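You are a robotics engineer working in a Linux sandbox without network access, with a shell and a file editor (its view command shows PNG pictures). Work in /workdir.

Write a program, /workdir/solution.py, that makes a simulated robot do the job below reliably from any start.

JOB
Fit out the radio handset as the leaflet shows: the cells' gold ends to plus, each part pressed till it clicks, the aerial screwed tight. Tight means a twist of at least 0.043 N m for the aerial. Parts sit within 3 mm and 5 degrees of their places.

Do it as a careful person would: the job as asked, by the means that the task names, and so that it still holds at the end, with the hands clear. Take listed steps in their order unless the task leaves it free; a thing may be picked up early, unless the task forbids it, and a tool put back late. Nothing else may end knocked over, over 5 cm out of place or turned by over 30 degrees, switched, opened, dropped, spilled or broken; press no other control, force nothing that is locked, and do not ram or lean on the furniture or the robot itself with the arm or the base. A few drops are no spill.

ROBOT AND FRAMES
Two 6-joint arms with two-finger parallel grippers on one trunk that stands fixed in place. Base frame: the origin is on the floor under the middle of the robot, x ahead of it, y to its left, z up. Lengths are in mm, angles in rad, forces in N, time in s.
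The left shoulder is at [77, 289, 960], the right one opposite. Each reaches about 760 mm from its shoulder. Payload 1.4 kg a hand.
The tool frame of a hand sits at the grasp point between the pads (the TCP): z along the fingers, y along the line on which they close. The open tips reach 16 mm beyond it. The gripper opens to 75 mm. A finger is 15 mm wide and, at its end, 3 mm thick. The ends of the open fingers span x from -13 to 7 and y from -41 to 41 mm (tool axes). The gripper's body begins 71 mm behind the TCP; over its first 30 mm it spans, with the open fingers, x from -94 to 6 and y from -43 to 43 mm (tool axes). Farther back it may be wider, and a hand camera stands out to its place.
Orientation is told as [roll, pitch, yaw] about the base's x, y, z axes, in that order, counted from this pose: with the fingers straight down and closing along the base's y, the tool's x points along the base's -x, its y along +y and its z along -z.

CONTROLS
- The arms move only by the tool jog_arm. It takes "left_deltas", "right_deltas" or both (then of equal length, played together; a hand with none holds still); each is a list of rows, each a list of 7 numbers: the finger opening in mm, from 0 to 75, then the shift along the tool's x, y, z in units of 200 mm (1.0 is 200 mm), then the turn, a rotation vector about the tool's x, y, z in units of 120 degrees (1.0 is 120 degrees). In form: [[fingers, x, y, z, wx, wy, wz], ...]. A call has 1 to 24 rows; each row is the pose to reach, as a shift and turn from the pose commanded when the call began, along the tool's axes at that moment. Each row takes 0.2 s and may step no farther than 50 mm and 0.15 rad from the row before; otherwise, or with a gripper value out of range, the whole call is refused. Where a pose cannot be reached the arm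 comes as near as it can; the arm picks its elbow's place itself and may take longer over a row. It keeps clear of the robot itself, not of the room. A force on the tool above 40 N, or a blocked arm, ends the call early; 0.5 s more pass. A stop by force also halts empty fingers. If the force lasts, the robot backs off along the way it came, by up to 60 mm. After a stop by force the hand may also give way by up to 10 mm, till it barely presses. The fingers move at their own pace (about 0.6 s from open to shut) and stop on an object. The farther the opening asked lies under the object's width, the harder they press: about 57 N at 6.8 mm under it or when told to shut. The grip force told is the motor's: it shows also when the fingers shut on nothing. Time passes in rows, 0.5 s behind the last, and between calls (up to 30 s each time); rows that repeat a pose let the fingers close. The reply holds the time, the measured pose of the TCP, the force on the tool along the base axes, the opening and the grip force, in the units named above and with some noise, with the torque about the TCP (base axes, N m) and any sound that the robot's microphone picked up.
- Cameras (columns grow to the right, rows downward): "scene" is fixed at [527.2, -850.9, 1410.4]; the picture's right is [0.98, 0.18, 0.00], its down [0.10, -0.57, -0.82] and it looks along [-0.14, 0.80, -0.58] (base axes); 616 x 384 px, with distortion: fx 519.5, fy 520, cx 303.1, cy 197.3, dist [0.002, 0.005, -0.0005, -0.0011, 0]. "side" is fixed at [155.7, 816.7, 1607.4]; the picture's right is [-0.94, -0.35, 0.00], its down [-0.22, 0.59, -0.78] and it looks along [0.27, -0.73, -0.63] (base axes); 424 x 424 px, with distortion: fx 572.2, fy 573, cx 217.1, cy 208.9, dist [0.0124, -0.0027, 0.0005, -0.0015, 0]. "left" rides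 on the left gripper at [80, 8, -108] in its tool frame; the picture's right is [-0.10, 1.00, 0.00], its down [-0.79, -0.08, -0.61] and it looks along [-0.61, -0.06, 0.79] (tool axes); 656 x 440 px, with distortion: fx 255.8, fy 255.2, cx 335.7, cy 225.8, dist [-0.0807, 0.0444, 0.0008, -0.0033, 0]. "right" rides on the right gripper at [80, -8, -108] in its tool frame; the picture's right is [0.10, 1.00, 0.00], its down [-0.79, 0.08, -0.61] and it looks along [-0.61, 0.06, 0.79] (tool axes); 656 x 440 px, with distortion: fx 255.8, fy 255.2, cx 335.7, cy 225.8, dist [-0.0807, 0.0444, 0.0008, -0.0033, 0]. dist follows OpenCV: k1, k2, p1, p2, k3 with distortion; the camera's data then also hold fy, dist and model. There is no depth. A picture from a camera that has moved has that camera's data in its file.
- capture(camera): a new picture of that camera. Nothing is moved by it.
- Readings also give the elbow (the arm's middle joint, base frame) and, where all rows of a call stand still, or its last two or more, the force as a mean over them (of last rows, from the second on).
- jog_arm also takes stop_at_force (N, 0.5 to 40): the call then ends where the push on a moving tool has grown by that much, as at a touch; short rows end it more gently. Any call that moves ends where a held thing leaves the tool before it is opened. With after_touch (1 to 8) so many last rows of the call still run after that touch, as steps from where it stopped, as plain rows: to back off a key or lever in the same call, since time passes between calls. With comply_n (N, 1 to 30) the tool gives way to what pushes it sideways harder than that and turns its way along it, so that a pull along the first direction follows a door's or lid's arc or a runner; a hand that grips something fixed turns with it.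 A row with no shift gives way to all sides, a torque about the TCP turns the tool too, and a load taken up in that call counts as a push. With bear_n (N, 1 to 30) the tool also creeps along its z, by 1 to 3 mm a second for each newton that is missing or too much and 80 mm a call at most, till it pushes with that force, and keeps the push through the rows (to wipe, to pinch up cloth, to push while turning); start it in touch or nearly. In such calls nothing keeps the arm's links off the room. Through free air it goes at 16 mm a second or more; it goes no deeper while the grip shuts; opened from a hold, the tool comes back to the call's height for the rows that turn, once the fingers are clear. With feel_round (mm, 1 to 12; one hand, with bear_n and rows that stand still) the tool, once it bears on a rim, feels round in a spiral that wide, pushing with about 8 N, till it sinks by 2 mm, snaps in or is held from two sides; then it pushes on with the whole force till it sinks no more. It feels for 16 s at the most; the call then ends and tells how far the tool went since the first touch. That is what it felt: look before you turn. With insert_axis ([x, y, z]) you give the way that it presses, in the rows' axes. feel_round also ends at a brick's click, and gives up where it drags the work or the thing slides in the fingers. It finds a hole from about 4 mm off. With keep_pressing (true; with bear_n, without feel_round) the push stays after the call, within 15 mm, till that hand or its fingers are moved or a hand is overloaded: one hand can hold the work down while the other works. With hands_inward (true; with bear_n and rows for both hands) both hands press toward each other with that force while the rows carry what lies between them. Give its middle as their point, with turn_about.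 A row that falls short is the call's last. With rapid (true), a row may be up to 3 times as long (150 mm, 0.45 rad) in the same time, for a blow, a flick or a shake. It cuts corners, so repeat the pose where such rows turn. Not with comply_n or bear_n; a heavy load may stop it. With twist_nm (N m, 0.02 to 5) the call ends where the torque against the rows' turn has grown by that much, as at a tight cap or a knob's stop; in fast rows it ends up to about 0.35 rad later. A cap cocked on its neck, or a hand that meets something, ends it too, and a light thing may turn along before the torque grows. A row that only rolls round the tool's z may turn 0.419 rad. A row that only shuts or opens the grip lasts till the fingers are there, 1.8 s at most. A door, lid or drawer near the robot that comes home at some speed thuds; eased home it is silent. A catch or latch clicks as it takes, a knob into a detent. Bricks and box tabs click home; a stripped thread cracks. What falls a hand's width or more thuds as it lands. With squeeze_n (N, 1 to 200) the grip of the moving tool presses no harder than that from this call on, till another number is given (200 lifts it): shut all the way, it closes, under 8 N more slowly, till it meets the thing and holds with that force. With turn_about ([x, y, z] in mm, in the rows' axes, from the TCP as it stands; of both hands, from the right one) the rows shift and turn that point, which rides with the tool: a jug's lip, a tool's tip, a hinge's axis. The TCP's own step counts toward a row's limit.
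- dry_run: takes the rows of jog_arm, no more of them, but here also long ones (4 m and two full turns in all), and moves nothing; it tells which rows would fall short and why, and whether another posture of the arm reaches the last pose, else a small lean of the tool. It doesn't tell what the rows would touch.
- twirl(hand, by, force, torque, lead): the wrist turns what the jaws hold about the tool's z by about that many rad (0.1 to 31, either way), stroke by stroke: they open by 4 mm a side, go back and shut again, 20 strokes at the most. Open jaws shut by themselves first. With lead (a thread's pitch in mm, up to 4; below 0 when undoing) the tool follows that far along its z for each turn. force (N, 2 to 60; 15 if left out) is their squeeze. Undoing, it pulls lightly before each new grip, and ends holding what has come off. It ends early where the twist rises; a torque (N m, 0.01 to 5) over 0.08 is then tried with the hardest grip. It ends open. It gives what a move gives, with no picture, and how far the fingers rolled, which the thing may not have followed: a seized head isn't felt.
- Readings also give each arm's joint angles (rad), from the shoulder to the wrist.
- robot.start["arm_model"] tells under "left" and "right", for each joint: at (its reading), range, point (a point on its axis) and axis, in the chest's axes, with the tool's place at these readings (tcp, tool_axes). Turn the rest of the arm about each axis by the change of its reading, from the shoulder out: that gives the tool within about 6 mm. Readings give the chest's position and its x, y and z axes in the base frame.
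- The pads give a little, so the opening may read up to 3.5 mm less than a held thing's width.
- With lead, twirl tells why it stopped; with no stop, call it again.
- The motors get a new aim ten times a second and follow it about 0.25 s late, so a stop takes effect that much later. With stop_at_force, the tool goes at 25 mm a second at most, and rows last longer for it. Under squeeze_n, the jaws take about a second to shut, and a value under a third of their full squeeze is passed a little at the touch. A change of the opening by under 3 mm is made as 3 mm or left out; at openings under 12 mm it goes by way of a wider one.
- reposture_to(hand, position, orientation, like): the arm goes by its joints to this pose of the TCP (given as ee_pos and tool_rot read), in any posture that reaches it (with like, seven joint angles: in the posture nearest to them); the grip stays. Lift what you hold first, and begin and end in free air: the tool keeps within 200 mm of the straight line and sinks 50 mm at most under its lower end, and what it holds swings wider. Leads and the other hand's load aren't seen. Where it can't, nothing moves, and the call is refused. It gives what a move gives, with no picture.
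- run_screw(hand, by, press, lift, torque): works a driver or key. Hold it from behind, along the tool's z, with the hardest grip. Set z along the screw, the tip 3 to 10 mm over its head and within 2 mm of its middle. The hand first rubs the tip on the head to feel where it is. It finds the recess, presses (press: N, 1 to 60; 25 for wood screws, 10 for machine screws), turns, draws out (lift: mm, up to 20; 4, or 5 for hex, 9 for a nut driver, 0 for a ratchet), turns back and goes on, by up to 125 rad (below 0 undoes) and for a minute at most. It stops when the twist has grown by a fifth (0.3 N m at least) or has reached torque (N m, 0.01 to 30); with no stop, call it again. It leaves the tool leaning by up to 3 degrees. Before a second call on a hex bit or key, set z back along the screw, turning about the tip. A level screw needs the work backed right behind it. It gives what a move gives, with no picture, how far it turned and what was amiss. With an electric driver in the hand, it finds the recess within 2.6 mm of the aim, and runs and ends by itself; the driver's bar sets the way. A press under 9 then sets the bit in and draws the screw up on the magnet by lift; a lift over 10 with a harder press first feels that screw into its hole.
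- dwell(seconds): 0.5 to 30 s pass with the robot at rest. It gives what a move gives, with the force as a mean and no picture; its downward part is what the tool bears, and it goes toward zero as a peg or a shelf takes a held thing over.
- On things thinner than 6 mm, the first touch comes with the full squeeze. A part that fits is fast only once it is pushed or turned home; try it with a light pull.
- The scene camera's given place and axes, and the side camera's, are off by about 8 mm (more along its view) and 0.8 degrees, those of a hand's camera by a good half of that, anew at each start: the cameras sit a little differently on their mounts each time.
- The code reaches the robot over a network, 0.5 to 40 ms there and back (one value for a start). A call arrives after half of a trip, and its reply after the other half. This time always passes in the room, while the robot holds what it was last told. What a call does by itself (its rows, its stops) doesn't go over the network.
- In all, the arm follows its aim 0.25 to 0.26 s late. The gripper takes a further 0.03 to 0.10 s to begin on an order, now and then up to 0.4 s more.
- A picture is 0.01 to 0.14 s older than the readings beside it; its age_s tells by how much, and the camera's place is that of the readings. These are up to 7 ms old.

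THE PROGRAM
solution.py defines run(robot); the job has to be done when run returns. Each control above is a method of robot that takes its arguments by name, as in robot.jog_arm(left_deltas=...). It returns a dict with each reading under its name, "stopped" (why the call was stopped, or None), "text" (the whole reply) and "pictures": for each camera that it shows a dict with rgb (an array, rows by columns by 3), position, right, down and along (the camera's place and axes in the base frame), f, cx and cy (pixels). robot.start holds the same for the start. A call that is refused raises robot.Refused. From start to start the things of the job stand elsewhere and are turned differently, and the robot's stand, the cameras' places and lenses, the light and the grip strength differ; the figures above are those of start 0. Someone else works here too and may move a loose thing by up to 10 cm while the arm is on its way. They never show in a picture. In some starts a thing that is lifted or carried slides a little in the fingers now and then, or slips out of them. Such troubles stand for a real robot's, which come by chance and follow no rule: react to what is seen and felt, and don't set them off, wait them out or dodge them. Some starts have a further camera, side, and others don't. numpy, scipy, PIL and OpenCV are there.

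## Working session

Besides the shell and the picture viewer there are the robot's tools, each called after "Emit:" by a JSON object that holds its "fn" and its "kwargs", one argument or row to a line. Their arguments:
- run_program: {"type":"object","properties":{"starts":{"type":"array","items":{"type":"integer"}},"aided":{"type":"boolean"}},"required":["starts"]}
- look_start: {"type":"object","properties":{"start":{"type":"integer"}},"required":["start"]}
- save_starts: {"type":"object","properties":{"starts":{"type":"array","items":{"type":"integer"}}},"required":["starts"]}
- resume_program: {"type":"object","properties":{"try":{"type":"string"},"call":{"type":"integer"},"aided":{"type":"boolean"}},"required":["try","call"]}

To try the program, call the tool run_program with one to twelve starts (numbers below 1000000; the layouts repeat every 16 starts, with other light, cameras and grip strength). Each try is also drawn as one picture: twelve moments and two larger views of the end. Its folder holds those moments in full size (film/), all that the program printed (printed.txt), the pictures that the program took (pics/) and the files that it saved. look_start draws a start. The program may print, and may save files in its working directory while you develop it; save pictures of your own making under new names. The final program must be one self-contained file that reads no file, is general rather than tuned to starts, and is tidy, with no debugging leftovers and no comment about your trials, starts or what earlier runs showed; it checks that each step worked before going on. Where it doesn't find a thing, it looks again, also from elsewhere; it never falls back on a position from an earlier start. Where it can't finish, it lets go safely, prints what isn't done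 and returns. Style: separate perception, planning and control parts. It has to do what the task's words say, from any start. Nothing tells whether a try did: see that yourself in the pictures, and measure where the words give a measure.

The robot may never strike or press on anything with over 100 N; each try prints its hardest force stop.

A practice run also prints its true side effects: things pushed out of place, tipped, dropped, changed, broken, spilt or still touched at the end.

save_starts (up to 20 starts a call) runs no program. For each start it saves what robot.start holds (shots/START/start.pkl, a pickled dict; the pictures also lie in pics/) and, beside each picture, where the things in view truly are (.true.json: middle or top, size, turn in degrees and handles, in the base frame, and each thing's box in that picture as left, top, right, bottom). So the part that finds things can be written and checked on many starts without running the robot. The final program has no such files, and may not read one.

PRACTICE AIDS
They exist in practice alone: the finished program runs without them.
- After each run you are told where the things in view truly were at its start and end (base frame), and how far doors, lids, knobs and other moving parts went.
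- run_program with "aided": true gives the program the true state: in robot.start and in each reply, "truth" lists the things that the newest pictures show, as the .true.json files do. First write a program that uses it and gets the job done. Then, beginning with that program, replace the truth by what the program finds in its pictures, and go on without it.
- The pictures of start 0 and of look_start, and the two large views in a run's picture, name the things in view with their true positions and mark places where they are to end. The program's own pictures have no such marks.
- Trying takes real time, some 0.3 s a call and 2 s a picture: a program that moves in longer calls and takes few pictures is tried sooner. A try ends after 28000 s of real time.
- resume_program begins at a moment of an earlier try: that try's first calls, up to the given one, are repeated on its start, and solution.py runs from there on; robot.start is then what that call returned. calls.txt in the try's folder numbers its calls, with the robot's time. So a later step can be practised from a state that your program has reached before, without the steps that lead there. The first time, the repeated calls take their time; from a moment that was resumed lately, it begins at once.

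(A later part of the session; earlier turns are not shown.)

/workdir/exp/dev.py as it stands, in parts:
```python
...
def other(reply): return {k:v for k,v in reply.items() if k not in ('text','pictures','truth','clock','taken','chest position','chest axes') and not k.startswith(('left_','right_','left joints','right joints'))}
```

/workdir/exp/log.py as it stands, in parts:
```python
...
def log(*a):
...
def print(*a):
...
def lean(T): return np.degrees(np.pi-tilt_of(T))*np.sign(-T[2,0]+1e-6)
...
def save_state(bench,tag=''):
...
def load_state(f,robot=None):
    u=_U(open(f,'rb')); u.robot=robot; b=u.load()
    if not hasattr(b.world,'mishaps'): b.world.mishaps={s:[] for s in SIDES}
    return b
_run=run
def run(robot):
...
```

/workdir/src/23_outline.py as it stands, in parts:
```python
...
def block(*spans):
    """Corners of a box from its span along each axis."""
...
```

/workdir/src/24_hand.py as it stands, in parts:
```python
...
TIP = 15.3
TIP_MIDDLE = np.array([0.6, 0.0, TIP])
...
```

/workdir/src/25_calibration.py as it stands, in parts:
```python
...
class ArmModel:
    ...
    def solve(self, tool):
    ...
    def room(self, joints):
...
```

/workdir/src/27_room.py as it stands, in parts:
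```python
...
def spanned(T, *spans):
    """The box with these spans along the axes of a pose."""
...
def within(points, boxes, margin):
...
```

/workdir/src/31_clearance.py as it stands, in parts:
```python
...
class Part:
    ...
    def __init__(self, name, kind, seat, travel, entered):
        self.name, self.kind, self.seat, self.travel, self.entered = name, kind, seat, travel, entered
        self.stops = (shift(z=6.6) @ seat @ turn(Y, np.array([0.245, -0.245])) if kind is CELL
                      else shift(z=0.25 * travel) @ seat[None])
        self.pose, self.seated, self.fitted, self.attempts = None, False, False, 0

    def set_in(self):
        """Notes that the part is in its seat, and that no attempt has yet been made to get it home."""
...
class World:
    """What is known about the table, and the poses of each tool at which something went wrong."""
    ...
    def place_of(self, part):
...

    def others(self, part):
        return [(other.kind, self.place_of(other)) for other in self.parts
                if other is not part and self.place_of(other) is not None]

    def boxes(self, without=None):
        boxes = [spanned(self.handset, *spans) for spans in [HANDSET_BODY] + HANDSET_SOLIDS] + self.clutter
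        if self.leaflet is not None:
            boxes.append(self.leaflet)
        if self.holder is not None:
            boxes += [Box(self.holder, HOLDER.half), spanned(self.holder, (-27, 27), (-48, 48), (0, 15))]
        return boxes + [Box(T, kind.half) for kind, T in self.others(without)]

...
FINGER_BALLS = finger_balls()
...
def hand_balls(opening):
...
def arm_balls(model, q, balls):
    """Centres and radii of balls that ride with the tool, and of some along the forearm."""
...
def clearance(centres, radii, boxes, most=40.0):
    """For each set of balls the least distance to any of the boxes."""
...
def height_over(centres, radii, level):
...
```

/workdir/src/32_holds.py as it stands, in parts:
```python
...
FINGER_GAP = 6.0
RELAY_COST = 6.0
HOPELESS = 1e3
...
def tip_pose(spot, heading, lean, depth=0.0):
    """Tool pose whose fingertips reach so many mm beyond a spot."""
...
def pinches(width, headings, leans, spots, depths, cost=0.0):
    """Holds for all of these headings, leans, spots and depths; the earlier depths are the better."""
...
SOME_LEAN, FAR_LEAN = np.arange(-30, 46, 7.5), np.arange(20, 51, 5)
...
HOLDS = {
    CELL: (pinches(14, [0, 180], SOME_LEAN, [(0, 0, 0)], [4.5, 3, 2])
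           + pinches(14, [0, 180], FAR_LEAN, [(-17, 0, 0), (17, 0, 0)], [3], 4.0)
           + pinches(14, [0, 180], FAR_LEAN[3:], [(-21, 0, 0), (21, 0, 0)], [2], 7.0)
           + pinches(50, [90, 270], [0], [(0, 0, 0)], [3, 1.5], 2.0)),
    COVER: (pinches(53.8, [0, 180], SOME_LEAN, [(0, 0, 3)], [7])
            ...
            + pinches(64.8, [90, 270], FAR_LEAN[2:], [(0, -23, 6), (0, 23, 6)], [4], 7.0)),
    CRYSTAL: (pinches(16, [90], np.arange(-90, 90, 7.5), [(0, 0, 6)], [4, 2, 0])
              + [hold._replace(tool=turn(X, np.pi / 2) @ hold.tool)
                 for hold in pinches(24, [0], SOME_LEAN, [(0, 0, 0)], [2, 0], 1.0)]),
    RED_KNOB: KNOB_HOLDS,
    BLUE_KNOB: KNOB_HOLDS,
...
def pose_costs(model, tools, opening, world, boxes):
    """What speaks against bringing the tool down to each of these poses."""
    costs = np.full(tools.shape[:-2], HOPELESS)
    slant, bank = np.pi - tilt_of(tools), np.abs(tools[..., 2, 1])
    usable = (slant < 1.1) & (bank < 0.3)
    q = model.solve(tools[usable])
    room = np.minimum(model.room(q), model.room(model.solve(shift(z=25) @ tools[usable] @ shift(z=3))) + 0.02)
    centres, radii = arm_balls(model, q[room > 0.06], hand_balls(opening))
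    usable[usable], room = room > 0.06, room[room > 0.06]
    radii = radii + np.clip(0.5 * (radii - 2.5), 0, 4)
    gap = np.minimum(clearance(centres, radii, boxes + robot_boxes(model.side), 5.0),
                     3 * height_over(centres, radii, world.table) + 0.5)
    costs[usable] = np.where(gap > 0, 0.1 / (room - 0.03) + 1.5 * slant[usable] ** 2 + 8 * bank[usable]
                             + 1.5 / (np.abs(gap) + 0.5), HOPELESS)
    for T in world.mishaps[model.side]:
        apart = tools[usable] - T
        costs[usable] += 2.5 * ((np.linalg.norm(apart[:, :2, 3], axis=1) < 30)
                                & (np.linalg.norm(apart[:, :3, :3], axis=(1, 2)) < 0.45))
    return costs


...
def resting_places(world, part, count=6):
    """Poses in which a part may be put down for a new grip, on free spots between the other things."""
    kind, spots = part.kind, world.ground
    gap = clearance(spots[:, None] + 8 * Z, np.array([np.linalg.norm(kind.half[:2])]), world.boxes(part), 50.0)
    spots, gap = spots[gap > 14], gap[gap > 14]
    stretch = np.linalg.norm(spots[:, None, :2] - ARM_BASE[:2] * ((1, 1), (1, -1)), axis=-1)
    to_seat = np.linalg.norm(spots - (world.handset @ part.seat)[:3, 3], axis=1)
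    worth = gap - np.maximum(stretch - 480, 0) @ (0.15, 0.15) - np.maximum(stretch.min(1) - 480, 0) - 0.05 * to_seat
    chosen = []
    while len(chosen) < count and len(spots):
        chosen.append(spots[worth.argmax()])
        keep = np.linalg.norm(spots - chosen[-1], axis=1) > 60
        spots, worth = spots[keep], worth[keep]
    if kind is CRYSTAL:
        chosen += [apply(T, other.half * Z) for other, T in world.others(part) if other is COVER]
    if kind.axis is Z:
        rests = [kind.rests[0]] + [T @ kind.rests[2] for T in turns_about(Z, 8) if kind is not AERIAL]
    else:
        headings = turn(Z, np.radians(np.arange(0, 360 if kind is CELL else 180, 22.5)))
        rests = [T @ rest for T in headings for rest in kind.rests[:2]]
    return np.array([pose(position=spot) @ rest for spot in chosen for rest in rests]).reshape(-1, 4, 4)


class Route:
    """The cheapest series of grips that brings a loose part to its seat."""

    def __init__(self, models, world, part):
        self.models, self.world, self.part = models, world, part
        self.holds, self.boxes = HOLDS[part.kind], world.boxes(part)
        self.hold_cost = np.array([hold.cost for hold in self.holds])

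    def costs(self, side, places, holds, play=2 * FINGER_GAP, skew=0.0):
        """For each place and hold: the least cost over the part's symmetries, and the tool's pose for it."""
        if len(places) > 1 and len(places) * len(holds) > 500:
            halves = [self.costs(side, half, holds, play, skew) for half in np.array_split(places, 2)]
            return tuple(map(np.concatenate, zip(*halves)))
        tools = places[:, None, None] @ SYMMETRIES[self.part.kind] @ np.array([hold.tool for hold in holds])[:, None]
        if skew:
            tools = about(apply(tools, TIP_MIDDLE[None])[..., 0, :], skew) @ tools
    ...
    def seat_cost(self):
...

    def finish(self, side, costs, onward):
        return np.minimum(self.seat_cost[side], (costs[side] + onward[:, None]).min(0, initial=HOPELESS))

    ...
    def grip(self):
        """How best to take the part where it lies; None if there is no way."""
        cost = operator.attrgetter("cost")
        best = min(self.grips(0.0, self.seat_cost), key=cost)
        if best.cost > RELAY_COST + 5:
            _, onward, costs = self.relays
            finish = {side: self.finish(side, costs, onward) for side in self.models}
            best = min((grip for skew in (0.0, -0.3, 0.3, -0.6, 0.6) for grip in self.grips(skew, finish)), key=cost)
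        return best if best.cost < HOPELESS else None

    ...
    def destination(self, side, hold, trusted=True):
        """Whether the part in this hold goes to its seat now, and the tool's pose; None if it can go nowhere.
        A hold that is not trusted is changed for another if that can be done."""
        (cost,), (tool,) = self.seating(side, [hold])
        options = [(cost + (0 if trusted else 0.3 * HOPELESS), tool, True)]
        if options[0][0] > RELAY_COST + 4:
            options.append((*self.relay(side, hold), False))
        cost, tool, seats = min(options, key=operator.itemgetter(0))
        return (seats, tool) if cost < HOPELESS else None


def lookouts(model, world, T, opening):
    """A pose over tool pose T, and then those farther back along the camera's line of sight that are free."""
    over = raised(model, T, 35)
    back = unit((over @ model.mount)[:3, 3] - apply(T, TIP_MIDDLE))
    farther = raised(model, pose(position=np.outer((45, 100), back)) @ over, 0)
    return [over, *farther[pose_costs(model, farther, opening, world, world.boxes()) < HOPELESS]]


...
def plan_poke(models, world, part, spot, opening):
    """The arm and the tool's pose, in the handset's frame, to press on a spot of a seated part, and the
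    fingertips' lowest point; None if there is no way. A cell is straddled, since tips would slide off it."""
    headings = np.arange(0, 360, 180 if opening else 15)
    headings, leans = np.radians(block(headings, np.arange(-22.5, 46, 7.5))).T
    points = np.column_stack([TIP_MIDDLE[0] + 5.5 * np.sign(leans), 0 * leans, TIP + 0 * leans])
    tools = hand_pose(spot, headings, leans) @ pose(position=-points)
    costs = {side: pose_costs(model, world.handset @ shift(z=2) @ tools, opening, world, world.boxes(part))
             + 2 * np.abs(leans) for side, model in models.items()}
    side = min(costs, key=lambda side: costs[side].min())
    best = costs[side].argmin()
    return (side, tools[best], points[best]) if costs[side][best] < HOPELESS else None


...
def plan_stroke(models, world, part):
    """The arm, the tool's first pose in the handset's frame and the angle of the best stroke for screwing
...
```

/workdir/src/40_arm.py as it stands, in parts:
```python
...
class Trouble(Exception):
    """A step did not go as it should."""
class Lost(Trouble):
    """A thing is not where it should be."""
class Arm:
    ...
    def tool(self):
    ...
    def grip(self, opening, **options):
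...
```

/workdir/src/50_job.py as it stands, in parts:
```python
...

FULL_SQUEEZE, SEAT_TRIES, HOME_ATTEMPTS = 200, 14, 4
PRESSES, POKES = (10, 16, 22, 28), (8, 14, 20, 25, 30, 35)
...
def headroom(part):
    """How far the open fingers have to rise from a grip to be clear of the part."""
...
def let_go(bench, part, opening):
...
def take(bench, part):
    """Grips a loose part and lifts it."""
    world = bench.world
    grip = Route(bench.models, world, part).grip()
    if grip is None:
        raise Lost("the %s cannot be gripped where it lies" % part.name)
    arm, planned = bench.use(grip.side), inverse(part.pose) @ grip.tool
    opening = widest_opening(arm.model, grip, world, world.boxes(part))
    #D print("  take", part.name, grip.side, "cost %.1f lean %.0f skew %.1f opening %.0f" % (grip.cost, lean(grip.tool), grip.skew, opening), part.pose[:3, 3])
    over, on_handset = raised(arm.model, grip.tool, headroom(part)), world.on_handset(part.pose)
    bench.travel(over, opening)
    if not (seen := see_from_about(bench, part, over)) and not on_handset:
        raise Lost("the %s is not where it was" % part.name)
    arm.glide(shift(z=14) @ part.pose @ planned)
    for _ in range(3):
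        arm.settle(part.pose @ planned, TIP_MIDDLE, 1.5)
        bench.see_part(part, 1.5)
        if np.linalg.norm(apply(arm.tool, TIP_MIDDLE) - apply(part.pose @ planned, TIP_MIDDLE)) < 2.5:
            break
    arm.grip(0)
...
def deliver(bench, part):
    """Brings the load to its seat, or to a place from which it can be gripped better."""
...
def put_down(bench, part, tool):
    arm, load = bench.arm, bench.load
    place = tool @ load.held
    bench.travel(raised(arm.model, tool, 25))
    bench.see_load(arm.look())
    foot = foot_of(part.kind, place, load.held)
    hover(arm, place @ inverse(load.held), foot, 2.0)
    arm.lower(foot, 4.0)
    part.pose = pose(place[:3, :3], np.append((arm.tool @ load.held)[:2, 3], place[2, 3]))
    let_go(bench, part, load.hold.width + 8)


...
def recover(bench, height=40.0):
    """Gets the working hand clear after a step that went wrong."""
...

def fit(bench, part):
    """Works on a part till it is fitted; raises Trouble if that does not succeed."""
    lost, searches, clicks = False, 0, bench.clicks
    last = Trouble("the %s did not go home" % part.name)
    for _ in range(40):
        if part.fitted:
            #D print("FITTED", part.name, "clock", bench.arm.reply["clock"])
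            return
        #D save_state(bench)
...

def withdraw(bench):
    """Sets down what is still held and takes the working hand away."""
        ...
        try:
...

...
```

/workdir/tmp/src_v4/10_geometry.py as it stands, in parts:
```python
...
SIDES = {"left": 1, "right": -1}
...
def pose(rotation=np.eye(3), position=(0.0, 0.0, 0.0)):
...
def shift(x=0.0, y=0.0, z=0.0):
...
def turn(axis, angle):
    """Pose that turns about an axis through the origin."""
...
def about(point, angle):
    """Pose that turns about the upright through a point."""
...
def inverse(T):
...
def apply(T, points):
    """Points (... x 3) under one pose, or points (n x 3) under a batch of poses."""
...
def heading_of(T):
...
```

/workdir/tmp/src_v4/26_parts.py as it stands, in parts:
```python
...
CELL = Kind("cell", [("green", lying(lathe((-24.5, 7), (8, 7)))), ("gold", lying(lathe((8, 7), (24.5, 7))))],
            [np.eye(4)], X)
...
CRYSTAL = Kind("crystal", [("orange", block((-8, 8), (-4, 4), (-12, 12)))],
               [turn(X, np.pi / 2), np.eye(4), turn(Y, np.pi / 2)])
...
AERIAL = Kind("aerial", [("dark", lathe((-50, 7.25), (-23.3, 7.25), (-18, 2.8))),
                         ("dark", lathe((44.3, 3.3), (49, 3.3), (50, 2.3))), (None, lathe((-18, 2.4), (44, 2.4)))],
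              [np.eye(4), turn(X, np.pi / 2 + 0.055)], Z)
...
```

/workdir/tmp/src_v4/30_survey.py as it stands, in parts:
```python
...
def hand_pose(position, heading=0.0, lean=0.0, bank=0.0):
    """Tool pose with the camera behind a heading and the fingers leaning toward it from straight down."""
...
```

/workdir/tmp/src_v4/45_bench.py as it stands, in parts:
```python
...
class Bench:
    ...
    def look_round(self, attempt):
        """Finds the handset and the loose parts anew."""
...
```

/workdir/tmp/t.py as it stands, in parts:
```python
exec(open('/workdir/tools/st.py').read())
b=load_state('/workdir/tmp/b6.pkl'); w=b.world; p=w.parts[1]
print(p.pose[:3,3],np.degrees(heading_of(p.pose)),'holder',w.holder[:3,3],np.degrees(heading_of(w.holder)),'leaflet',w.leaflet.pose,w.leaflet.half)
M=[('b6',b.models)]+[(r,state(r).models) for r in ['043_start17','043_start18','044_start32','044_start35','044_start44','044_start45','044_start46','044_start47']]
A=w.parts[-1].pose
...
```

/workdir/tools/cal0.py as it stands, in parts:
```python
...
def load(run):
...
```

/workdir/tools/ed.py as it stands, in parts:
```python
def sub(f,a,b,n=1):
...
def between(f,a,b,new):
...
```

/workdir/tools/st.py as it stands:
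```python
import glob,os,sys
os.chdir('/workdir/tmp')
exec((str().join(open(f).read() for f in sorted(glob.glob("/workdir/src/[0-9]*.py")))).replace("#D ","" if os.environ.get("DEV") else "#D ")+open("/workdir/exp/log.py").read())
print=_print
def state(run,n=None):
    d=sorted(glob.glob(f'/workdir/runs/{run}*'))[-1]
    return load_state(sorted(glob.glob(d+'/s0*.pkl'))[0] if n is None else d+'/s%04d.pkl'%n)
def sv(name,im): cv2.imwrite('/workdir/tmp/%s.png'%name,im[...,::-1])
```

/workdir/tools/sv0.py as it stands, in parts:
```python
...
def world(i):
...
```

```bash
cd /workdir && ls shots | tr '\n' ' '; ls shots/6 shots/6/pics; cat > tmp/lay.py <<'E'
import json,glob,numpy as np
np.set_printoptions(precision=0,suppress=True,linewidth=200)
def things(s):
    T={}
    for f in glob.glob(f'/workdir/shots/{s}/**/*.true.json',recursive=True):
        d=json.load(open(f)); d=d if isinstance(d,list) else d['things']
        for t in d:
            c=t.get('centre') or t.get('middle')
            if c: T[(t['name'],round(c[0]/8),round(c[1]/8))]=(t['name'],np.array(c),t.get('yaw',t.get('turn')))
    return list(T.values())
if __name__=='__main__':
  for s in range(16):
    T=things(s); L=[t for t in T if t[0]=='leaflet']; H=[t for t in T if 'handset' in t[0]][0]
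    L=min(L,key=lambda t:np.linalg.norm(t[1]-H[1])) if L else None
    d=lambda c:min(np.hypot(c[0]-60,c[1]-300),np.hypot(c[0]-60,c[1]+300))
    print(s,'L',L and (L[1][:2],L[2]),' '.join('%s(%d,%d)%d'%(n.replace('cell ','').replace('green ','')[:3],c[0],c[1],d(c)) for n,c,y in sorted(T,key=lambda t:t[0]) if any(k in n for k in('cell','crystal','knob','aerial','handset'))), [c[:2] for n,c,y in T if 'yellow' in n])
E
python3 tmp/lay.py
```

```text
0 1 10 11 12 13 14 15 2 3 4 5 6 7 8 9 shots/6:
pics
start.pkl

shots/6/pics:
000_left.json
000_left.png
000_left.true.json
000_right.json
000_right.png
000_right.true.json
000_scene.json
000_scene.png
000_scene.true.json
000_side.json
000_side.png
000_side.true.json
0 L None aer(482,-198)434 blu(362,156)334 cov(456,128)431 cry(372,-50)399 cel(528,-178)483 cel(544,-258)485 rad(512,-40)521 red(329,32)379 [array([ 405., -465.])]
1 L None aer(492,-62)493 blu(544,309)484 cov(352,49)385 cry(346,222)296 cel(470,-12)501 cel(447,-125)424 rad(522,122)495 red(389,289)329 [array([ 405., -315.])]
2 L (array([735., 156.]), -40.0) aer(689,-168)642 blu(361,63)383 cov(548,58)544 hol(650,-203)597 cry(421,90)417 cel(627,7)638 cel(354,1)419 rad(477,-79)471 red(446,167)408 []
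3 L None aer(523,-34)533 blu(655,172)608 cov(609,294)549 hol(472,-45)484 cry(394,237)339 cel(631,-17)637 cel(500,-134)470 rad(481,114)460 red(559,220)505 [array([ 455., -315.])]
4 L None aer(527,-192)479 blu(660,227)604 cov(570,140)534 hol(475,-186)430 cry(433,95)425 cel(612,-224)557 cel(464,-132)437 rad(479,-11)509 red(495,205)445 [array([ 455., -415.])]
5 L (array([ 740., -111.]), -91.0) aer(497,-245)440 blu(434,84)431 cov(351,-141)331 hol(446,-258)388 cry(367,20)415 cel(580,-223)525 cel(495,74)490 rad(522,-74)514 red(351,-52)382 []
6 L None aer(591,-49)587 blu(491,-165)451 cov(680,84)656 hol(539,-57)537 cry(442,65)448 cel(696,-34)689 cel(519,-234)463 rad(530,129)500 red(435,198)388 [array([ 505., -415.])]
7 L None aer(525,-133)494 blu(430,161)395 cov(594,117)564 cry(519,188)472 cel(571,-97)549 cel(590,-185)542 rad(473,34)491 red(392,255)335 [array([ 455., -365.])]
8 L None aer(471,-90)461 blu(523,110)500 cov(386,208)338 hol(419,-90)415 cry(485,185)440 cel(618,7)630 cel(599,83)581 rad(433,53)447 red(549,-35)556 [array([ 405., -365.])]
9 L None aer(639,-173)592 blu(507,77)499 cov(612,108)584 cry(484,147)450 cel(617,-245)559 cel(413,-303)353 rad(490,-35)505 red(398,132)377 [array([ 455., -465.])]
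10 L None aer(541,-274)481 blu(421,126)400 cov(511,108)490 hol(489,-267)430 cry(587,43)586 cel(513,-336)454 cel(636,-264)577 rad(516,-98)498 red(393,60)410 [array([ 455., -515.])]
11 L None aer(546,-112)521 blu(341,-54)373 cov(573,220)519 hol(500,-88)488 cry(496,194)448 cel(506,-156)468 cel(360,11)416 rad(441,97)431 red(579,89)560 [array([ 405., -365.])]
12 L (array([ 614., -150.]), -137.0) aer(293,-89)314 blu(620,81)601 cov(521,26)536 hol(257,-51)317 cry(551,187)503 cel(466,-96)454 cel(300,-202)259 rad(345,84)357 red(538,143)503 []
13 L None aer(514,-124)486 blu(342,68)365 cov(575,86)557 cry(347,275)288 cel(595,-16)605 cel(382,-3)438 rad(455,110)438 red(498,254)440 [array([ 405., -315.])]
14 L None aer(518,-165)477 blu(445,133)419 cov(602,96)579 hol(466,-163)428 cry(368,63)388 cel(621,-68)607 cel(625,-181)577 rad(469,9)501 red(533,244)476 [array([ 455., -415.])]
15 L None aer(506,-57)507 blu(406,185)364 cov(537,215)484 cry(448,199)400 cel(400,-134)378 cel(623,-112)593 rad(540,68)533 red(392,268)333 [array([ 455., -315.])]
```

```bash
cd /workdir && cat > tools/mc.py <<'E'
exec(open('/workdir/tools/st.py').read())
RUNS=['043_start17','043_start18','044_start32','044_start35','044_start44','044_start45','044_start46','044_start47']
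MODELS=[state(r).models for r in RUNS]
def layout(seed):
    rng=np.random.default_rng(seed); U=rng.uniform
    while True:
        if rng.random()<.15:
            s=rng.choice([-1,1]); O=shift(U(610,740),s*U(130,170),740)@turn(Z,s*np.pi/4)
        else: O=shift(rng.choice([728,778,828],p=[.38,.5,.12]),rng.choice([-97,-47,3,53,103]),740)
        w=World(O@shift(U(-320,-205),np.clip(rng.normal(10,35),-40,130))@turn(Z,U(0,7)))
        w.leaflet=spanned(O@shift(-62)@pose(np.array([[0,.5,-.866],[-1,0,0],[0,.866,.5]])),(-700,260),(0,320),(-80,3))
        H=O@shift(U(-315,-228),U(-210,-130),4)@turn(Z,np.pi/2+U(-.5,.5))
        if clearance(apply(H,block((-38,0,38),(-75,-40,0,40,75),(0,)))[None],np.zeros(15),w.boxes())[0]<18: continue
        w.holder=H; w.parts[-1].pose=H@shift(0,-52,54)
        for p in w.parts[:-1]:
            while True:
                T=O@shift(U(-425,-115),U(-240,230))@turn(Z,U(0,7))@p.kind.rests[0]
                if clearance(apply(T,p.kind.points)[None],np.zeros(len(p.kind.points)),w.boxes())[0]>22: break
            p.pose=T
        if w.parts[0].pose[0,3]>w.parts[1].pose[0,3]: w.parts[0].pose,w.parts[1].pose=w.parts[1].pose,w.parts[0].pose
        if max(map(radial,w.parts))>700 or min(p.pose[0,3] for p in w.parts)<270: continue
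        g=apply(O,block(np.arange(-410,-60,10.),np.arange(-290,250,10.),(0,))); w.ground=g[within(g,[b for b in w.boxes() if b is not w.leaflet],110)]
        return MODELS[seed%len(MODELS)],w
def radial(p): return min(np.hypot(p.pose[0,3]-60,p.pose[1,3]-s*300) for s in (1,-1))
def check(seed):
    m,w=layout(seed); out=[]
    for p in w.parts:
        g=Route(m,w,p).grip()
        if g is None:
            why=[]
            for o in w.parts:
                if o is not p and not o.seated and np.linalg.norm((o.pose-p.pose)[:2,3])<230:
                    T,o.pose=o.pose,None
                    if Route(m,w,p).grip(): why.append(o.name)
                    o.pose=T
            r=Route(m,w,p); seat=min(c.min() for c in r.seat_cost.values())
            r=Route(m,w,p); r.boxes=[]
            out.append('FAIL %s r=%d by=%s free=%s seat=%.0f'%(p.name,radial(p),why,bool(r.grip()),seat))
        elif g.cost>16: out.append('%s %.0f r=%d sk%.1f'%(p.name,g.cost,radial(p),g.skew))
        p.set_in()
        if p.kind is not AERIAL and not plan_poke(m,w,p,apply(p.seat,(0,0,p.kind.half[2])),6.0*(p.kind is CELL)): out.append('NOPOKE '+p.name)
    s=plan_stroke(m,w,p)
    if not s or s[2]<1: out.append('STROKE %s'%(s and s[2]))
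    return out
if __name__=='__main__':
    for seed in eval(sys.argv[1]):
        o=check(seed)
        if o: print(seed,o,flush=True)
E
export OMP_NUM_THREADS=1 OPENBLAS_NUM_THREADS=1; (timeout 560 python3 tools/mc.py "range(0,200,2)" > tmp/mc0.txt & timeout 560 python3 tools/mc.py "range(1,200,2)" > tmp/mc1.txt; wait); sort -n tmp/mc0.txt tmp/mc1.txt
```

```text
0 ['crystal 21 r=532 sk0.3']
1 ['FAIL crystal r=402 by=[] free=False seat=1500', 'red knob 20 r=650 sk0.0', 'NOPOKE red knob']
3 ['crystal 19 r=560 sk0.0']
4 ['crystal 27 r=650 sk0.6']
7 ['crystal 16 r=572 sk0.6']
8 ['crystal 17 r=405 sk0.3']
20 ['crystal 27 r=668 sk0.6']
26 ['crystal 23 r=544 sk-0.3']
35 ["FAIL crystal r=626 by=['aerial'] free=True seat=1"]
41 ["FAIL crystal r=577 by=['aerial'] free=True seat=8"]
46 ['crystal 20 r=488 sk0.6']
47 ['crystal 21 r=596 sk0.6']
50 ['NOPOKE first cell', 'crystal 22 r=579 sk0.0']
53 ['crystal 21 r=633 sk0.0']
54 ['crystal 19 r=405 sk0.6']
55 ['crystal 22 r=612 sk0.0']
56 ['crystal 20 r=557 sk0.0']
57 ["FAIL red knob r=636 by=['aerial'] free=True seat=1"]
59 ['crystal 22 r=490 sk0.0']
63 ['NOPOKE first cell', 'FAIL second cell r=681 by=[] free=True seat=5', 'NOPOKE second cell', "FAIL crystal r=654 by=['aerial'] free=True seat=1"]
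65 ['crystal 30 r=664 sk0.6']
66 ['crystal 25 r=569 sk-0.6']
70 ['FAIL crystal r=407 by=[] free=False seat=1500']
71 ['crystal 16 r=638 sk0.0']
73 ['crystal 16 r=502 sk-0.6']
76 ['crystal 19 r=441 sk-0.6']
77 ['crystal 19 r=608 sk0.0']
78 ["FAIL crystal r=616 by=['aerial'] free=True seat=13"]
80 ['crystal 20 r=593 sk0.0']
83 ['crystal 20 r=616 sk0.6']
84 ['crystal 24 r=643 sk0.0']
91 ['FAIL crystal r=672 by=[] free=True seat=1']
95 ['crystal 20 r=397 sk0.6']
99 ['second cell 24 r=674 sk-0.6']
105 ['NOPOKE first cell', 'NOPOKE second cell']
109 ['crystal 21 r=609 sk0.0']
112 ["FAIL crystal r=667 by=['aerial'] free=True seat=1"]
116 ['crystal 17 r=476 sk0.3']
118 ['FAIL first cell r=641 by=[] free=True seat=1', 'FAIL second cell r=672 by=[] free=True seat=1', "FAIL crystal r=653 by=['aerial'] free=True seat=1", "FAIL blue knob r=674 by=['aerial'] free=True seat=2"]
125 ['second cell 17 r=674 sk-0.3']
131 ['crystal 25 r=618 sk-0.6']
138 ['crystal 28 r=618 sk0.6']
141 ["FAIL cover r=687 by=['aerial'] free=True seat=1", 'FAIL crystal r=685 by=[] free=False seat=1']
142 ['crystal 17 r=467 sk0.3']
143 ['cover 22 r=693 sk-0.3']
148 ['second cell 19 r=666 sk0.3']
151 ['crystal 16 r=330 sk0.0']
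154 ['crystal 20 r=584 sk0.0']
157 ['crystal 16 r=629 sk0.6']
158 ['crystal 23 r=617 sk-0.3']
161 ['second cell 18 r=645 sk0.3']
165 ['NOPOKE second cell']
167 ['crystal 19 r=474 sk0.0']
169 ['NOPOKE second cell', 'crystal 24 r=608 sk0.3']
170 ['crystal 29 r=649 sk-0.6', 'NOPOKE blue knob']
172 ['crystal 17 r=418 sk0.6']
173 ['FAIL crystal r=395 by=[] free=False seat=1500']
174 ['second cell 20 r=670 sk0.3']
175 ['crystal 17 r=619 sk-0.3']
183 ['crystal 23 r=654 sk0.0', 'FAIL red knob r=688 by=[] free=True seat=1']
184 ['NOPOKE first cell', 'NOPOKE second cell', 'crystal 16 r=455 sk0.0']
189 ['crystal 18 r=366 sk-0.6']
192 ['crystal 16 r=573 sk-0.6']
```

```bash
cd /workdir && cat > tmp/t.py <<'E'
__name__='x'; exec(open('/workdir/tools/mc.py').read())
for seed,k in [(1,3),(70,3),(173,3),(1,4),(50,0),(63,0),(105,0),(165,1),(169,1),(170,5),(184,0)]:
    m,w=layout(seed); p=w.parts[k]
    for o in w.parts[:k]: o.set_in()
    S=w.handset@p.seat; res=[]
    A=w.parts[-1].pose
    for case in range(2):
        if case: w.parts[-1].pose=None
        r=Route(m,w,p); res.append((round(min(c.min() for c in r.seat_cost.values())), bool(plan_poke(m,w,p,apply(p.seat,(0,0,p.kind.half[2])),6.0*(p.kind is CELL)))))
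    print(seed,p.name,S[:2,3],'hd %.0f'%np.degrees(heading_of(S)),[round(np.hypot(S[0,3]-60,S[1,3]-s*300)) for s in(1,-1)],'aerial',A[:2,3],res)
E
python3 tmp/t.py
```

```text
1 crystal [ 649.2 -102.8] hd 170 [714, 621] aerial [ 636.9 -271.7] [(1500, True), (1500, True)]
70 crystal [611.6 -26.1] hd -176 [641, 616] aerial [ 531.0 -242.2] [(1500, True), (1500, True)]
173 crystal [647.5   5.9] hd 177 [657, 662] aerial [ 617.4 -180.7] [(1500, True), (1500, True)]
1 red knob [677.6 -58.1] hd 170 [714, 663] aerial [ 636.9 -271.7] [(10, False), (10, False)]
50 first cell [564.1 172.7] hd -101 [520, 691] aerial [520.4 -67.6] [(3, False), (3, False)]
63 first cell [571.6 153.7] hd 69 [532, 684] aerial [596.8 -88.5] [(3, False), (3, False)]
105 first cell [572.2  53.6] hd 83 [568, 622] aerial [ 641.5 -107.9] [(3, False), (3, False)]
165 second cell [592.7  81.7] hd 47 [576, 655] aerial [518.5 -53.5] [(4, False), (4, True)]
169 second cell [575.0 -33.2] hd 82 [613, 580] aerial [ 582.2 -189.9] [(4, False), (4, True)]
170 blue knob [674.7  39.3] hd 30 [668, 702] aerial [ 566.8 -244.3] [(10, False), (10, False)]
184 first cell [616.8  61.4] hd 49 [606, 664] aerial [ 568.2 -145.1] [(9, False), (9, False)]
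```

```bash
cd /workdir && cat > tmp/t.py <<'E'
__name__='x'; exec(open('/workdir/tools/mc.py').read())
b=load_state('/workdir/tmp/b6.pkl'); w=b.world; p=w.parts[1]; A=w.parts[-1].pose
P=shift(*p.pose[:3,3])@turn(Z,heading_of(p.pose))
G=block(np.radians(np.arange(30,66,2.5)),np.radians(np.arange(-40,41,5)),[0,.15,.3,.45,.6],[-21,-17])
le,ba,sk,sp=G.T
def tools(depth):
    T=P@turn(X,ba)@tip_pose(np.c_[sp,0*sp,0*sp],0.,le,depth)
    c=apply(T,TIP_MIDDLE[None])[:,0]; return about(c,sk)@T
for aer in (None,A):
  w.parts[-1].pose=aer
  for m in [b.models]+MODELS:
   for side in SIDES:
    T=tools(0.); md=m[side]; q=md.solve(T); room=np.minimum(md.room(q),md.room(md.solve(shift(z=25)@T@shift(z=3)))+.02); ok=room>.06
    if not ok.any(): continue
    c,r=arm_balls(md,q[ok],hand_balls(26)); r=r+np.clip(.5*(r-2.5),0,4); gap=clearance(c,r,w.boxes(p),20.); nf=2*len(FINGER_BALLS)
    gap=np.minimum(gap,height_over(c[:,nf:],r[nf:],w.table)); hf=height_over(c[:,:nf],r[:nf],w.table)
    g=np.c_[np.degrees(G[ok][:,:3]),G[ok][:,3],room[ok]*100,gap,hf][gap>0]
    g=g[np.argsort(np.abs(g[:,1])+.2*g[:,2])]
    print(aer is not None,side,len(g),*g[:2],'| noskew',*g[g[:,2]==0][:1])
E
python3 tmp/t.py
```

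```text
False left 80 [ 50.0 -10.0   0.0 -21.0  13.7   2.9   0.6] [ 50.0 -15.0   0.0 -21.0  23.9   2.0  -0.6] | noskew [ 50.0 -10.0   0.0 -21.0  13.7   2.9   0.6]
False right 70 [ 50.0  10.0   0.0 -21.0  12.0   2.4   0.6] [ 47.5  15.0   0.0 -21.0  19.4   4.7  -0.5] | noskew [ 50.0  10.0   0.0 -21.0  12.0   2.4   0.6]
False left 82 [ 50.0 -10.0   0.0 -21.0  15.3   2.9   0.6] [ 50.0 -15.0   0.0 -21.0  25.0   2.0  -0.6] | noskew [ 50.0 -10.0   0.0 -21.0  15.3   2.9   0.6]
False right 101 [ 50.0  10.0   0.0 -17.0  14.4   1.4   0.6] [ 50.0  10.0   0.0 -21.0  19.5   2.4   0.6] | noskew [ 50.0  10.0   0.0 -17.0  14.4   1.4   0.6]
False left 42 [ 50.0 -20.0   0.0 -21.0  11.1   0.9  -1.8] [ 47.5 -25.0   8.6 -21.0  12.9   2.5  -2.7] | noskew [ 50.0 -20.0   0.0 -21.0  11.1   0.9  -1.8]
False right 73 [ 50.0  10.0   0.0 -17.0   9.9   1.4   0.6] [ 50.0  10.0   0.0 -21.0  15.6   2.4   0.6] | noskew [ 50.0  10.0   0.0 -17.0   9.9   1.4   0.6]
False left 19 [ 47.5 -30.0   8.6 -21.0  12.0   4.1  -3.8] [ 45.0 -35.0   8.6 -21.0   8.4   8.3  -4.6] | noskew
False right 68 [ 50.0  10.0   0.0 -21.0  10.3   2.4   0.6] [ 47.5  15.0   0.0 -21.0  18.0   4.7  -0.5] | noskew [ 50.0  10.0   0.0 -21.0  10.3   2.4   0.6]
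False left 42 [ 50.0 -20.0   0.0 -21.0  11.6   0.9  -1.8] [ 47.5 -25.0   8.6 -21.0  13.5   2.5  -2.7] | noskew [ 50.0 -20.0   0.0 -21.0  11.6   0.9  -1.8]
False right 138 [ 50.0   5.0   0.0 -21.0  10.1   3.8   1.8] [ 47.5  10.0   0.0 -21.0  17.9   6.6   0.7] | noskew [ 50.0   5.0   0.0 -21.0  10.1   3.8   1.8]
False left 93 [ 50.0  -5.0   0.0 -21.0   6.0   3.8   1.8] [ 50.0 -10.0   0.0 -17.0   8.4   2.9   0.6] | noskew [ 50.0  -5.0   0.0 -21.0   6.0   3.8   1.8]
False right 146 [ 50.0   5.0   0.0 -17.0   6.0   3.0   1.8] [ 50.0   5.0   0.0 -21.0  12.0   3.8   1.8] | noskew [ 50.0   5.0   0.0 -17.0   6.0   3.0   1.8]
False left 81 [ 50.0 -10.0   0.0 -21.0  14.7   2.9   0.6] [ 50.0 -15.0   0.0 -17.0  16.0   2.0  -0.6] | noskew [ 50.0 -10.0   0.0 -21.0  14.7   2.9   0.6]
False right 85 [ 50.0  10.0   0.0 -17.0  13.2   1.4   0.6] [ 50.0  10.0   0.0 -21.0  18.4   2.4   0.6] | noskew [ 50.0  10.0   0.0 -17.0  13.2   1.4   0.6]
False left 79 [ 50.0 -10.0   0.0 -21.0  13.2   2.9   0.6] [ 50.0 -15.0   0.0 -21.0  23.5   2.0  -0.6] | noskew [ 50.0 -10.0   0.0 -21.0  13.2   2.9   0.6]
False right 100 [ 50.0  10.0   0.0 -21.0  18.5   2.4   0.6] [ 50.0  10.0   0.0 -17.0  13.3   1.4   0.6] | noskew [ 50.0  10.0   0.0 -21.0  18.5   2.4   0.6]
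False left 54 [ 50.0 -15.0   0.0 -21.0   8.8   2.0  -0.6] [ 50.0 -20.0   0.0 -21.0  16.3   0.9  -1.8] | noskew [ 50.0 -15.0   0.0 -21.0   8.8   2.0  -0.6]
False right 149 [ 50.0   5.0   0.0 -21.0  10.6   3.8   1.8] [ 47.5  10.0   0.0 -17.0  13.7   5.9   0.7] | noskew [ 50.0   5.0   0.0 -21.0  10.6   3.8   1.8]
True left 64 [ 47.5 -20.0   0.0 -21.0  15.0   0.7  -1.6] [ 47.5 -25.0   0.0 -21.0  24.0   1.3  -2.7] | noskew [ 47.5 -20.0   0.0 -21.0  15.0   0.7  -1.6]
True right 18 [ 37.5  30.0   8.6 -17.0  10.1   1.3  -3.2] [ 32.5  35.0   0.0 -21.0  18.8   0.2  -3.9] | noskew [ 32.5  35.0   0.0 -21.0  18.8   0.2  -3.9]
True left 65 [ 47.5 -20.0   0.0 -21.0  16.4   0.7  -1.6] [ 47.5 -25.0   0.0 -17.0  16.2   2.2  -2.7] | noskew [ 47.5 -20.0   0.0 -21.0  16.4   0.7  -1.6]
True right 29 [ 35.0  30.0   8.6 -21.0  11.5   1.1  -3.0] [ 37.5  30.0   8.6 -17.0  19.8   1.3  -3.2] | noskew [ 32.5  35.0   0.0 -21.0  27.1   0.2  -3.9]
True left 37 [ 45.0 -30.0   8.6 -21.0  10.5   6.7  -3.6] [ 47.5 -30.0   8.6 -21.0  22.2   4.1  -3.8] | noskew
True right 18 [ 37.5  30.0   8.6 -17.0  11.2   1.3  -3.2] [ 32.5  35.0   0.0 -21.0  19.7   0.2  -3.9] | noskew [ 32.5  35.0   0.0 -21.0  19.7   0.2  -3.9]
True left 18 [ 47.5 -30.0   8.6 -21.0  12.0   4.1  -3.8] [ 45.0 -35.0   8.6 -21.0   8.4   8.3  -4.6] | noskew
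True right 17 [ 37.5  30.0   8.6 -17.0   9.0   1.3  -3.2] [ 32.5  35.0   0.0 -21.0  18.0   0.2  -3.9] | noskew [ 32.5  35.0   0.0 -21.0  18.0   0.2  -3.9]
True left 37 [ 45.0 -30.0   8.6 -21.0  10.7   6.7  -3.6] [ 47.5 -30.0   8.6 -21.0  22.6   4.1  -3.8] | noskew
True right 40 [ 35.0  30.0   8.6 -21.0  19.7   1.1  -3.0] [ 35.0  30.0   8.6 -17.0  13.8   1.2  -3.0] | noskew [ 30.0  35.0   0.0 -21.0  22.9   0.7  -3.8]
True left 71 [ 47.5 -20.0   0.0 -21.0  19.7   0.7  -1.6] [ 47.5 -20.0   0.0 -17.0   9.7   1.6  -1.6] | noskew [ 47.5 -20.0   0.0 -21.0  19.7   0.7  -1.6]
True right 42 [ 32.5  30.0   8.6 -21.0   7.0   2.5  -2.9] [ 35.0  30.0   8.6 -17.0  16.8   1.2  -3.0] | noskew [ 30.0  35.0   0.0 -21.0  25.5   0.7  -3.8]
True left 65 [ 47.5 -20.0   0.0 -21.0  16.2   0.7  -1.6] [ 47.5 -25.0   0.0 -17.0  16.2   2.2  -2.7] | noskew [ 47.5 -20.0   0.0 -21.0  16.2   0.7  -1.6]
True right 21 [ 37.5  30.0   8.6 -17.0  15.9   1.3  -3.2] [ 35.0  30.0   8.6 -21.0   6.6   1.1  -3.0] | noskew [ 30.0  35.0   0.0 -21.0  10.7   0.7  -3.8]
True left 64 [ 47.5 -20.0   0.0 -21.0  14.5   0.7  -1.6] [ 47.5 -25.0   0.0 -21.0  23.5   1.3  -2.7] | noskew [ 47.5 -20.0   0.0 -21.0  14.5   0.7  -1.6]
True right 28 [ 35.0  30.0   8.6 -21.0  10.7   1.1  -3.0] [ 37.5  30.0   8.6 -17.0  19.2   1.3  -3.2] | noskew [ 32.5  35.0   0.0 -21.0  26.6   0.2  -3.9]
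True left 46 [ 47.5 -25.0   0.0 -21.0   8.8   1.3  -2.7] [ 47.5 -30.0   0.0 -17.0   7.7   0.5  -3.8] | noskew [ 47.5 -25.0   0.0 -21.0   8.8   1.3  -2.7]
True right 44 [ 32.5  30.0   8.6 -21.0   8.4   2.5  -2.9] [ 35.0  30.0   8.6 -21.0  23.1   1.1  -3.0] | noskew [ 30.0  35.0   0.0 -21.0  26.3   0.7  -3.8]
```

```bash
cd /workdir && cat > tmp/e.py <<'E'
exec(open('/workdir/tools/ed.py').read())
sub('32_holds.py','pinches(14, [0, 180], FAR_LEAN[3:], [(-21, 0, 0), (21, 0, 0)], [2], 7.0)','pinches(14, [0, 180], [35, 40, 44, 47, 50], [(-21, 0, 0), (21, 0, 0)], [2, 0], 7.0)')
sub('32_holds.py','''    CRYSTAL: (pinches(16, [90], np.arange(-90, 90, 7.5), [(0, 0, 6)], [4, 2, 0])
''','''    CRYSTAL: (pinches(16, [90], np.arange(-90, 90, 7.5), [(0, 0, 6)], [4, 2, 0])
              + pinches(16, [90], [-50, -45, -41], [(0, 0, 6)], [-2.5], 3.0)
''')
sub('32_holds.py','''pinches(24, [0], SOME_LEAN, [(0, 0, 0)], [2, 0], 1.0)]),''','''pinches(24, [0], SOME_LEAN, [(0, 0, 0)], [2, 0], 1.0)
                 + pinches(24, [0], [40, 45, 49], [(-2, 0, 0)], [-2.5], 4.0)]),''')
sub('32_holds.py','(bank < 0.3)','(bank < 0.36)')
sub('32_holds.py','''    """What speaks against bringing the tool down to each of these poses."""''','''    """What speaks against bringing the tool down to each of these poses. Where the hand banks, its lower finger may
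    brush the table till it shuts."""''')
sub('32_holds.py','3 * height_over(centres, radii, world.table) + 0.5)','3 * (height_over(centres, radii, world.table) + FINGER_GAP * bank[usable]) + 0.5)')
between('32_holds.py','''    gap = clearance(spots[:, None] + 8 * Z''','''    spots, gap = spots[gap > 14]''','''    if part.in_way_of is not None:
        spots = spots[np.linalg.norm(spots - part.in_way_of, axis=1) > 220]
    gap = clearance(spots[:, None] + 8 * Z, np.array([np.linalg.norm(kind.half[:2])]), world.boxes(part),
                    max(50.0, 2 * kind.half[2]))
''')
sub('32_holds.py','''    """The cheapest series of grips that brings a loose part to its seat."""

    def __init__(self, models, world, part):
        self.models, self.world, self.part = models, world, part
        self.holds, self.boxes = HOLDS[part.kind], world.boxes(part)
        self.hold_cost = np.array([hold.cost for hold in self.holds])
''','''    """The cheapest series of grips that brings a loose part to its seat, as if the things that are ignored were gone.
    A part that is in another's way goes to a resting place first."""

    def __init__(self, models, world, part, *ignored):
        self.models, self.world, self.part = models, world, part
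        self.holds, self.boxes = HOLDS[part.kind], world.boxes(part, *ignored)
        self.hold_cost = np.array([hold.cost for hold in self.holds])
        self.out_of_turn = 0.0 if part.in_way_of is None else HOPELESS
''')
sub('32_holds.py','''    def finish(self, side, costs, onward):
        return np.minimum(self.seat_cost[side], (''','''    def finish(self, side, costs, onward, toll=0.0):
        """For each hold the cost of going on, to a resting place or, with a toll, to the seat."""
        return np.minimum(self.seat_cost[side] + toll, (''')
sub('32_holds.py','if best.cost > RELAY_COST + 5:','if best.cost + self.out_of_turn > RELAY_COST + 5:')
sub('32_holds.py','{side: self.finish(side, costs, onward) for','{side: self.finish(side, costs, onward, self.out_of_turn) for')
sub('32_holds.py','[(cost + (0 if trusted','[(cost + self.out_of_turn + (0 if trusted')
sub('32_holds.py','''def lookouts(''','''def hindrance(models, world, part):
    """The loose part but for which a part could be brought to its seat, if there is one."""
    loose = [other for other in world.parts if other is not part and not other.seated and other.pose is not None]
    return next((other for other in loose if np.linalg.norm((other.pose - part.pose)[:2, 3]) < 220
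                 and Route(models, world, part, other).grip()), None)


def lookouts(''')
sub('31_clearance.py','''    def others(self, part):
        return [(other.kind, self.place_of(other)) for other in self.parts
                if other is not part and self.place_of(other) is not None]

    def boxes(self, without=None):''','''    def others(self, *parts):
        return [(other.kind, self.place_of(other)) for other in self.parts
                if other not in parts and self.place_of(other) is not None]

    def boxes(self, *without):''')
sub('31_clearance.py','self.others(without)','self.others(*without)')
sub('31_clearance.py','''self.pose, self.seated, self.fitted, self.attempts = None, False, False, 0''','''self.pose, self.in_way_of, self.seated, self.fitted, self.attempts = None, None, False, False, 0''')
between('32_holds.py','''    headings = np.arange(0, 360, 180 if opening else 15)''','''    costs = {side: pose_costs(model, world.handset @ shift(z=2)''','''    headings = np.arange(0, 360, 180 if opening else 15)
    headings, leans, banks = np.radians(block(headings, np.arange(-22.5, 46, 7.5), (0, -7, 7, -13, 13, -19, 19))).T
    points = np.column_stack([TIP_MIDDLE[0] + 5.5 * np.sign(leans), 0 * leans, TIP + 0 * leans])
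    core = pose(position=spot - part.kind.half[2] * Z * bool(opening)) @ turn(Z, headings)
    tools = core @ turn(X, banks) @ inverse(core) @ hand_pose(spot, headings, leans) @ pose(position=-points)
''')
sub('50_job.py','''    if grip is None:
        raise Lost("the %s cannot be gripped where it lies" % part.name)
''','''    if grip is None:
        if (other := hindrance(bench.models, world, part)) is None:
            part.in_way_of = None
            raise Lost("the %s cannot be gripped where it lies" % part.name)
        other.in_way_of = part.pose[:3, 3]
        #D print("  TROUBLE:", other.name, "is in the way")
        return
''')
sub('50_job.py','''place[2, 3]))
    let_go(bench, part, load.hold.width + 8)''','''place[2, 3]))
    part.in_way_of = None
    let_go(bench, part, load.hold.width + 8)''')
between('50_job.py','def fit(bench, part):','def withdraw','''def advance(bench, part):
    """Takes the next step with a part whose place is known."""
    if bench.load:
        deliver(bench, part)
    elif not part.seated:
        take(bench, part)
    elif part.attempts < HOME_ATTEMPTS:
        part.attempts += 1
        (screw if part.kind is AERIAL else poke)(bench, part)
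    else:
        part.seated, part.pose = False, shift(z=part.entered) @ bench.world.place_of(part)
        #D print("  TROUBLE: takes it out again")


def fit(bench, part):
    """Works on a part, and on those in its way, till it is fitted; raises Trouble if that does not succeed."""
    lost, searches, clicks = False, 0, bench.clicks
    last = Trouble("the %s did not go home" % part.name)
    for _ in range(MOST_STEPS):
        if part.fitted:
            #D print("FITTED", part.name, "clock", bench.arm.reply["clock"])
            return
        if searches > MOST_SEARCHES or (part.kind is AERIAL and part.seated and part.attempts >= HOME_ATTEMPTS):
            break
        #D save_state(bench)
        subject = bench.load.part if bench.load else bench.world.first_to_move(part)
        try:
            if lost or not (bench.load or subject.seated or subject.pose is not None):
                #D print("  look round", searches)
                bench.look_round(searches)
                lost, searches = False, searches + 1
            else:
                advance(bench, subject)
        except Trouble as trouble:
            #D print("  TROUBLE", trouble, "clock", bench.arm.reply["clock"])
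            last, lost = trouble, isinstance(trouble, Lost)
            bench.world.mishaps[bench.arm.side].append(bench.arm.tool)
            if bench.clicks > clicks and subject is part and part.kind is not AERIAL:
                bench.load, part.seated, part.fitted = None, True, True
            recover(bench, headroom(subject))
    raise last


''')
sub('50_job.py','FULL_SQUEEZE, SEAT_TRIES, HOME_ATTEMPTS = 200, 14, 4','FULL_SQUEEZE = 200\nSEAT_TRIES, HOME_ATTEMPTS, MOST_SEARCHES, MOST_STEPS = 14, 4, 7, 40')
sub('31_clearance.py','''    def others(self, *parts):''','''    def first_to_move(self, part):
        """Of the parts that are in another's way the nearest to the robot, or else the given part."""
        hindering = [other for other in self.parts if other.in_way_of is not None and other.pose is not None]
        return min(hindering, key=lambda other: other.pose[0, 3], default=part)

    def others(self, *parts):''')
s=open('/workdir/tools/mc.py').read()
s=s.replace("        w.leaflet=","        if w.handset[0,3]>550 or min(np.hypot(w.handset[0,3]-60,w.handset[1,3]-s*300) for s in (1,-1))>555: continue\n        w.leaflet=")
s=s.replace("        if g is None:\n","""        if g is None and (o:=hindrance(m,w,p)):
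            o.in_way_of=p.pose[:3,3]; r=Route(m,w,o); h=r.grip(); d=h and r.destination(h.side,h.hold); o.in_way_of=None
            if d: o.pose=d[1]@inverse(h.hold.tool); g=Route(m,w,p).grip()
            out.append('move %s %s'%(o.name,d and (round(h.cost),o.pose[:3,3])))
        if g is None:
""",1).replace("g.cost>16","g.cost>24")
open('/workdir/tools/mc.py','w').write(s)
E
python3 tmp/e.py && cat > tmp/t.py <<'E'
__name__='x'; exec(open('/workdir/tools/mc.py').read())
b=load_state('/workdir/tmp/b6.pkl'); w=b.world; p=w.parts[1]; w.parts[0].set_in()
for m in [b.models]+MODELS:
    t=time.time(); g=Route(m,w,p).grip()
    if g: print(g.side,round(g.cost,1),round(lean(g.tool)),g.skew,g.tool[2,1],apply(g.hold.tool,TIP_MIDDLE),time.time()-t)
    else:
        o=hindrance(m,w,p); o.in_way_of=p.pose[:3,3]; r=Route(m,w,o); h=r.grip(); d=r.destination(h.side,h.hold); o.in_way_of=None; print(o.name,h.side,h.cost,d[0],d[1][:3,3],time.time()-t)
E
python3 tmp/t.py
export OMP_NUM_THREADS=1 OPENBLAS_NUM_THREADS=1; (timeout 460 python3 tools/mc.py "range(0,200,2)" > tmp/mc0.txt & timeout 460 python3 tools/mc.py "range(1,200,2)" > tmp/mc1.txt; wait); sort -n tmp/mc0.txt tmp/mc1.txt
```

```text
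4 ['crystal 27 r=650 sk0.6']
41 ['move aerial (10, array([418.0,  63.0, 790.0]))', 'crystal 31 r=669 sk-0.6']
57 ['move aerial (10, array([ 368.0, -167.0,  790.0]))']
65 ['crystal 30 r=664 sk0.6']
66 ['crystal 25 r=569 sk-0.6']
76 ['move aerial (10, array([418.0, -47.0, 790.0]))']
91 ['FAIL crystal r=672 by=[] free=True seat=1']
112 ['move aerial (12, array([445.1, 116.6, 790.0]))', 'crystal 24 r=667 sk0.0']
118 ['FAIL second cell r=672 by=[] free=True seat=1', 'move aerial (11, array([418.0, -57.0, 790.0]))']
141 ['move aerial (11, array([418.0, -17.0, 790.0]))', 'FAIL crystal r=685 by=[] free=True seat=1']
150 ['FAIL red knob r=679 by=[] free=True seat=1']
165 ['FAIL blue knob r=665 by=[] free=True seat=1']
169 ['crystal 24 r=608 sk0.3']
183 ['FAIL red knob r=688 by=[] free=True seat=1']Traceback (most recent call last):
  File "/workdir/tmp/t.py", line 4, in <module>
    t=time.time(); g=Route(m,w,p).grip()
                     ~~~~~^^^^^^^
  File "<string>", line 1471, in __init__
AttributeError: 'Part' object has no attribute 'in_way_of'
```

```bash
cd /workdir && python3 - <<'E'
s=open('exp/log.py').read()
s=s.replace("    return b\n","    for p in b.world.parts: p.__dict__.setdefault('in_way_of',None)\n    return b\n")
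open('exp/log.py','w').write(s)
E
python3 tmp/t.py & cat > tmp/t2.py <<'E'
__name__='x'; exec(open('/workdir/tools/mc.py').read())
for seed,k in [(91,3),(118,1),(141,3),(150,4),(165,5),(183,4)]:
    m,w=layout(seed); p=w.parts[k]
    for o in w.parts[:k]: o.set_in()
    A=w.parts[-1].pose; w.parts[-1].pose=None; res=[]
    for what in('holder','leaflet'):
        keep=getattr(w,what); setattr(w,what,None); res.append(bool(Route(m,w,p).grip())); setattr(w,what,keep)
    print(seed,p.name,p.pose[:2,3],'%.0f'%np.degrees(heading_of(p.pose)),'handset',w.handset[:2,3],'holder',w.holder[:2,3],res)
E
python3 tmp/t2.py; wait
```

```text
91 crystal [ 713.0 -139.5] -37 handset [541.6 -66.0] holder [ 537.7 -235.6] [True, False]
118 second cell [671.3  19.8] 52 handset [532.8  25.8] holder [ 571.5 -132.7] [False, False]
141 crystal [693.7  37.5] -89 handset [528.8  93.7] holder [546.4 -83.5] [False, False]
150 red knob [ 710.5 -103.5] -140 handset [500.5 -63.7] holder [ 600.0 -161.9] [True, False]
165 blue knob [679.6  57.2] 99 handset [522.8  88.3] holder [529.4 -93.9] [False, False]
183 red knob [690.6 -23.8] 159 handset [517.2 -49.2] holder [ 587.7 -228.0] [False, False]
left 22.6 50 0.0 -0.3435023287621781 [-21.0   0.0   0.0] 2.21138596534729
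left 22.5 50 0.0 -0.3435023287621781 [-21.0   0.0   0.0] 2.237363338470459
aerial right 10.534926843922205 False [435.3   6.1 767.0] 6.497055768966675
aerial right 10.576400584196707 False [435.3   6.1 767.0] 6.305227279663086
aerial right 10.452053098534066 False [435.3   6.1 767.0] 6.527915954589844
left 22.0 50 0.0 -0.3435023287621781 [-21.0   0.0   0.0] 2.240142583847046
left 22.4 50 0.0 -0.3435023287621781 [-21.0   0.0   0.0] 2.1466476917266846
left 22.7 50 0.0 -0.3435023287621781 [-21.0   0.0   0.0] 2.1654975414276123
aerial right 10.445779760757395 False [435.3   6.1 767.0] 6.6188085079193115
```

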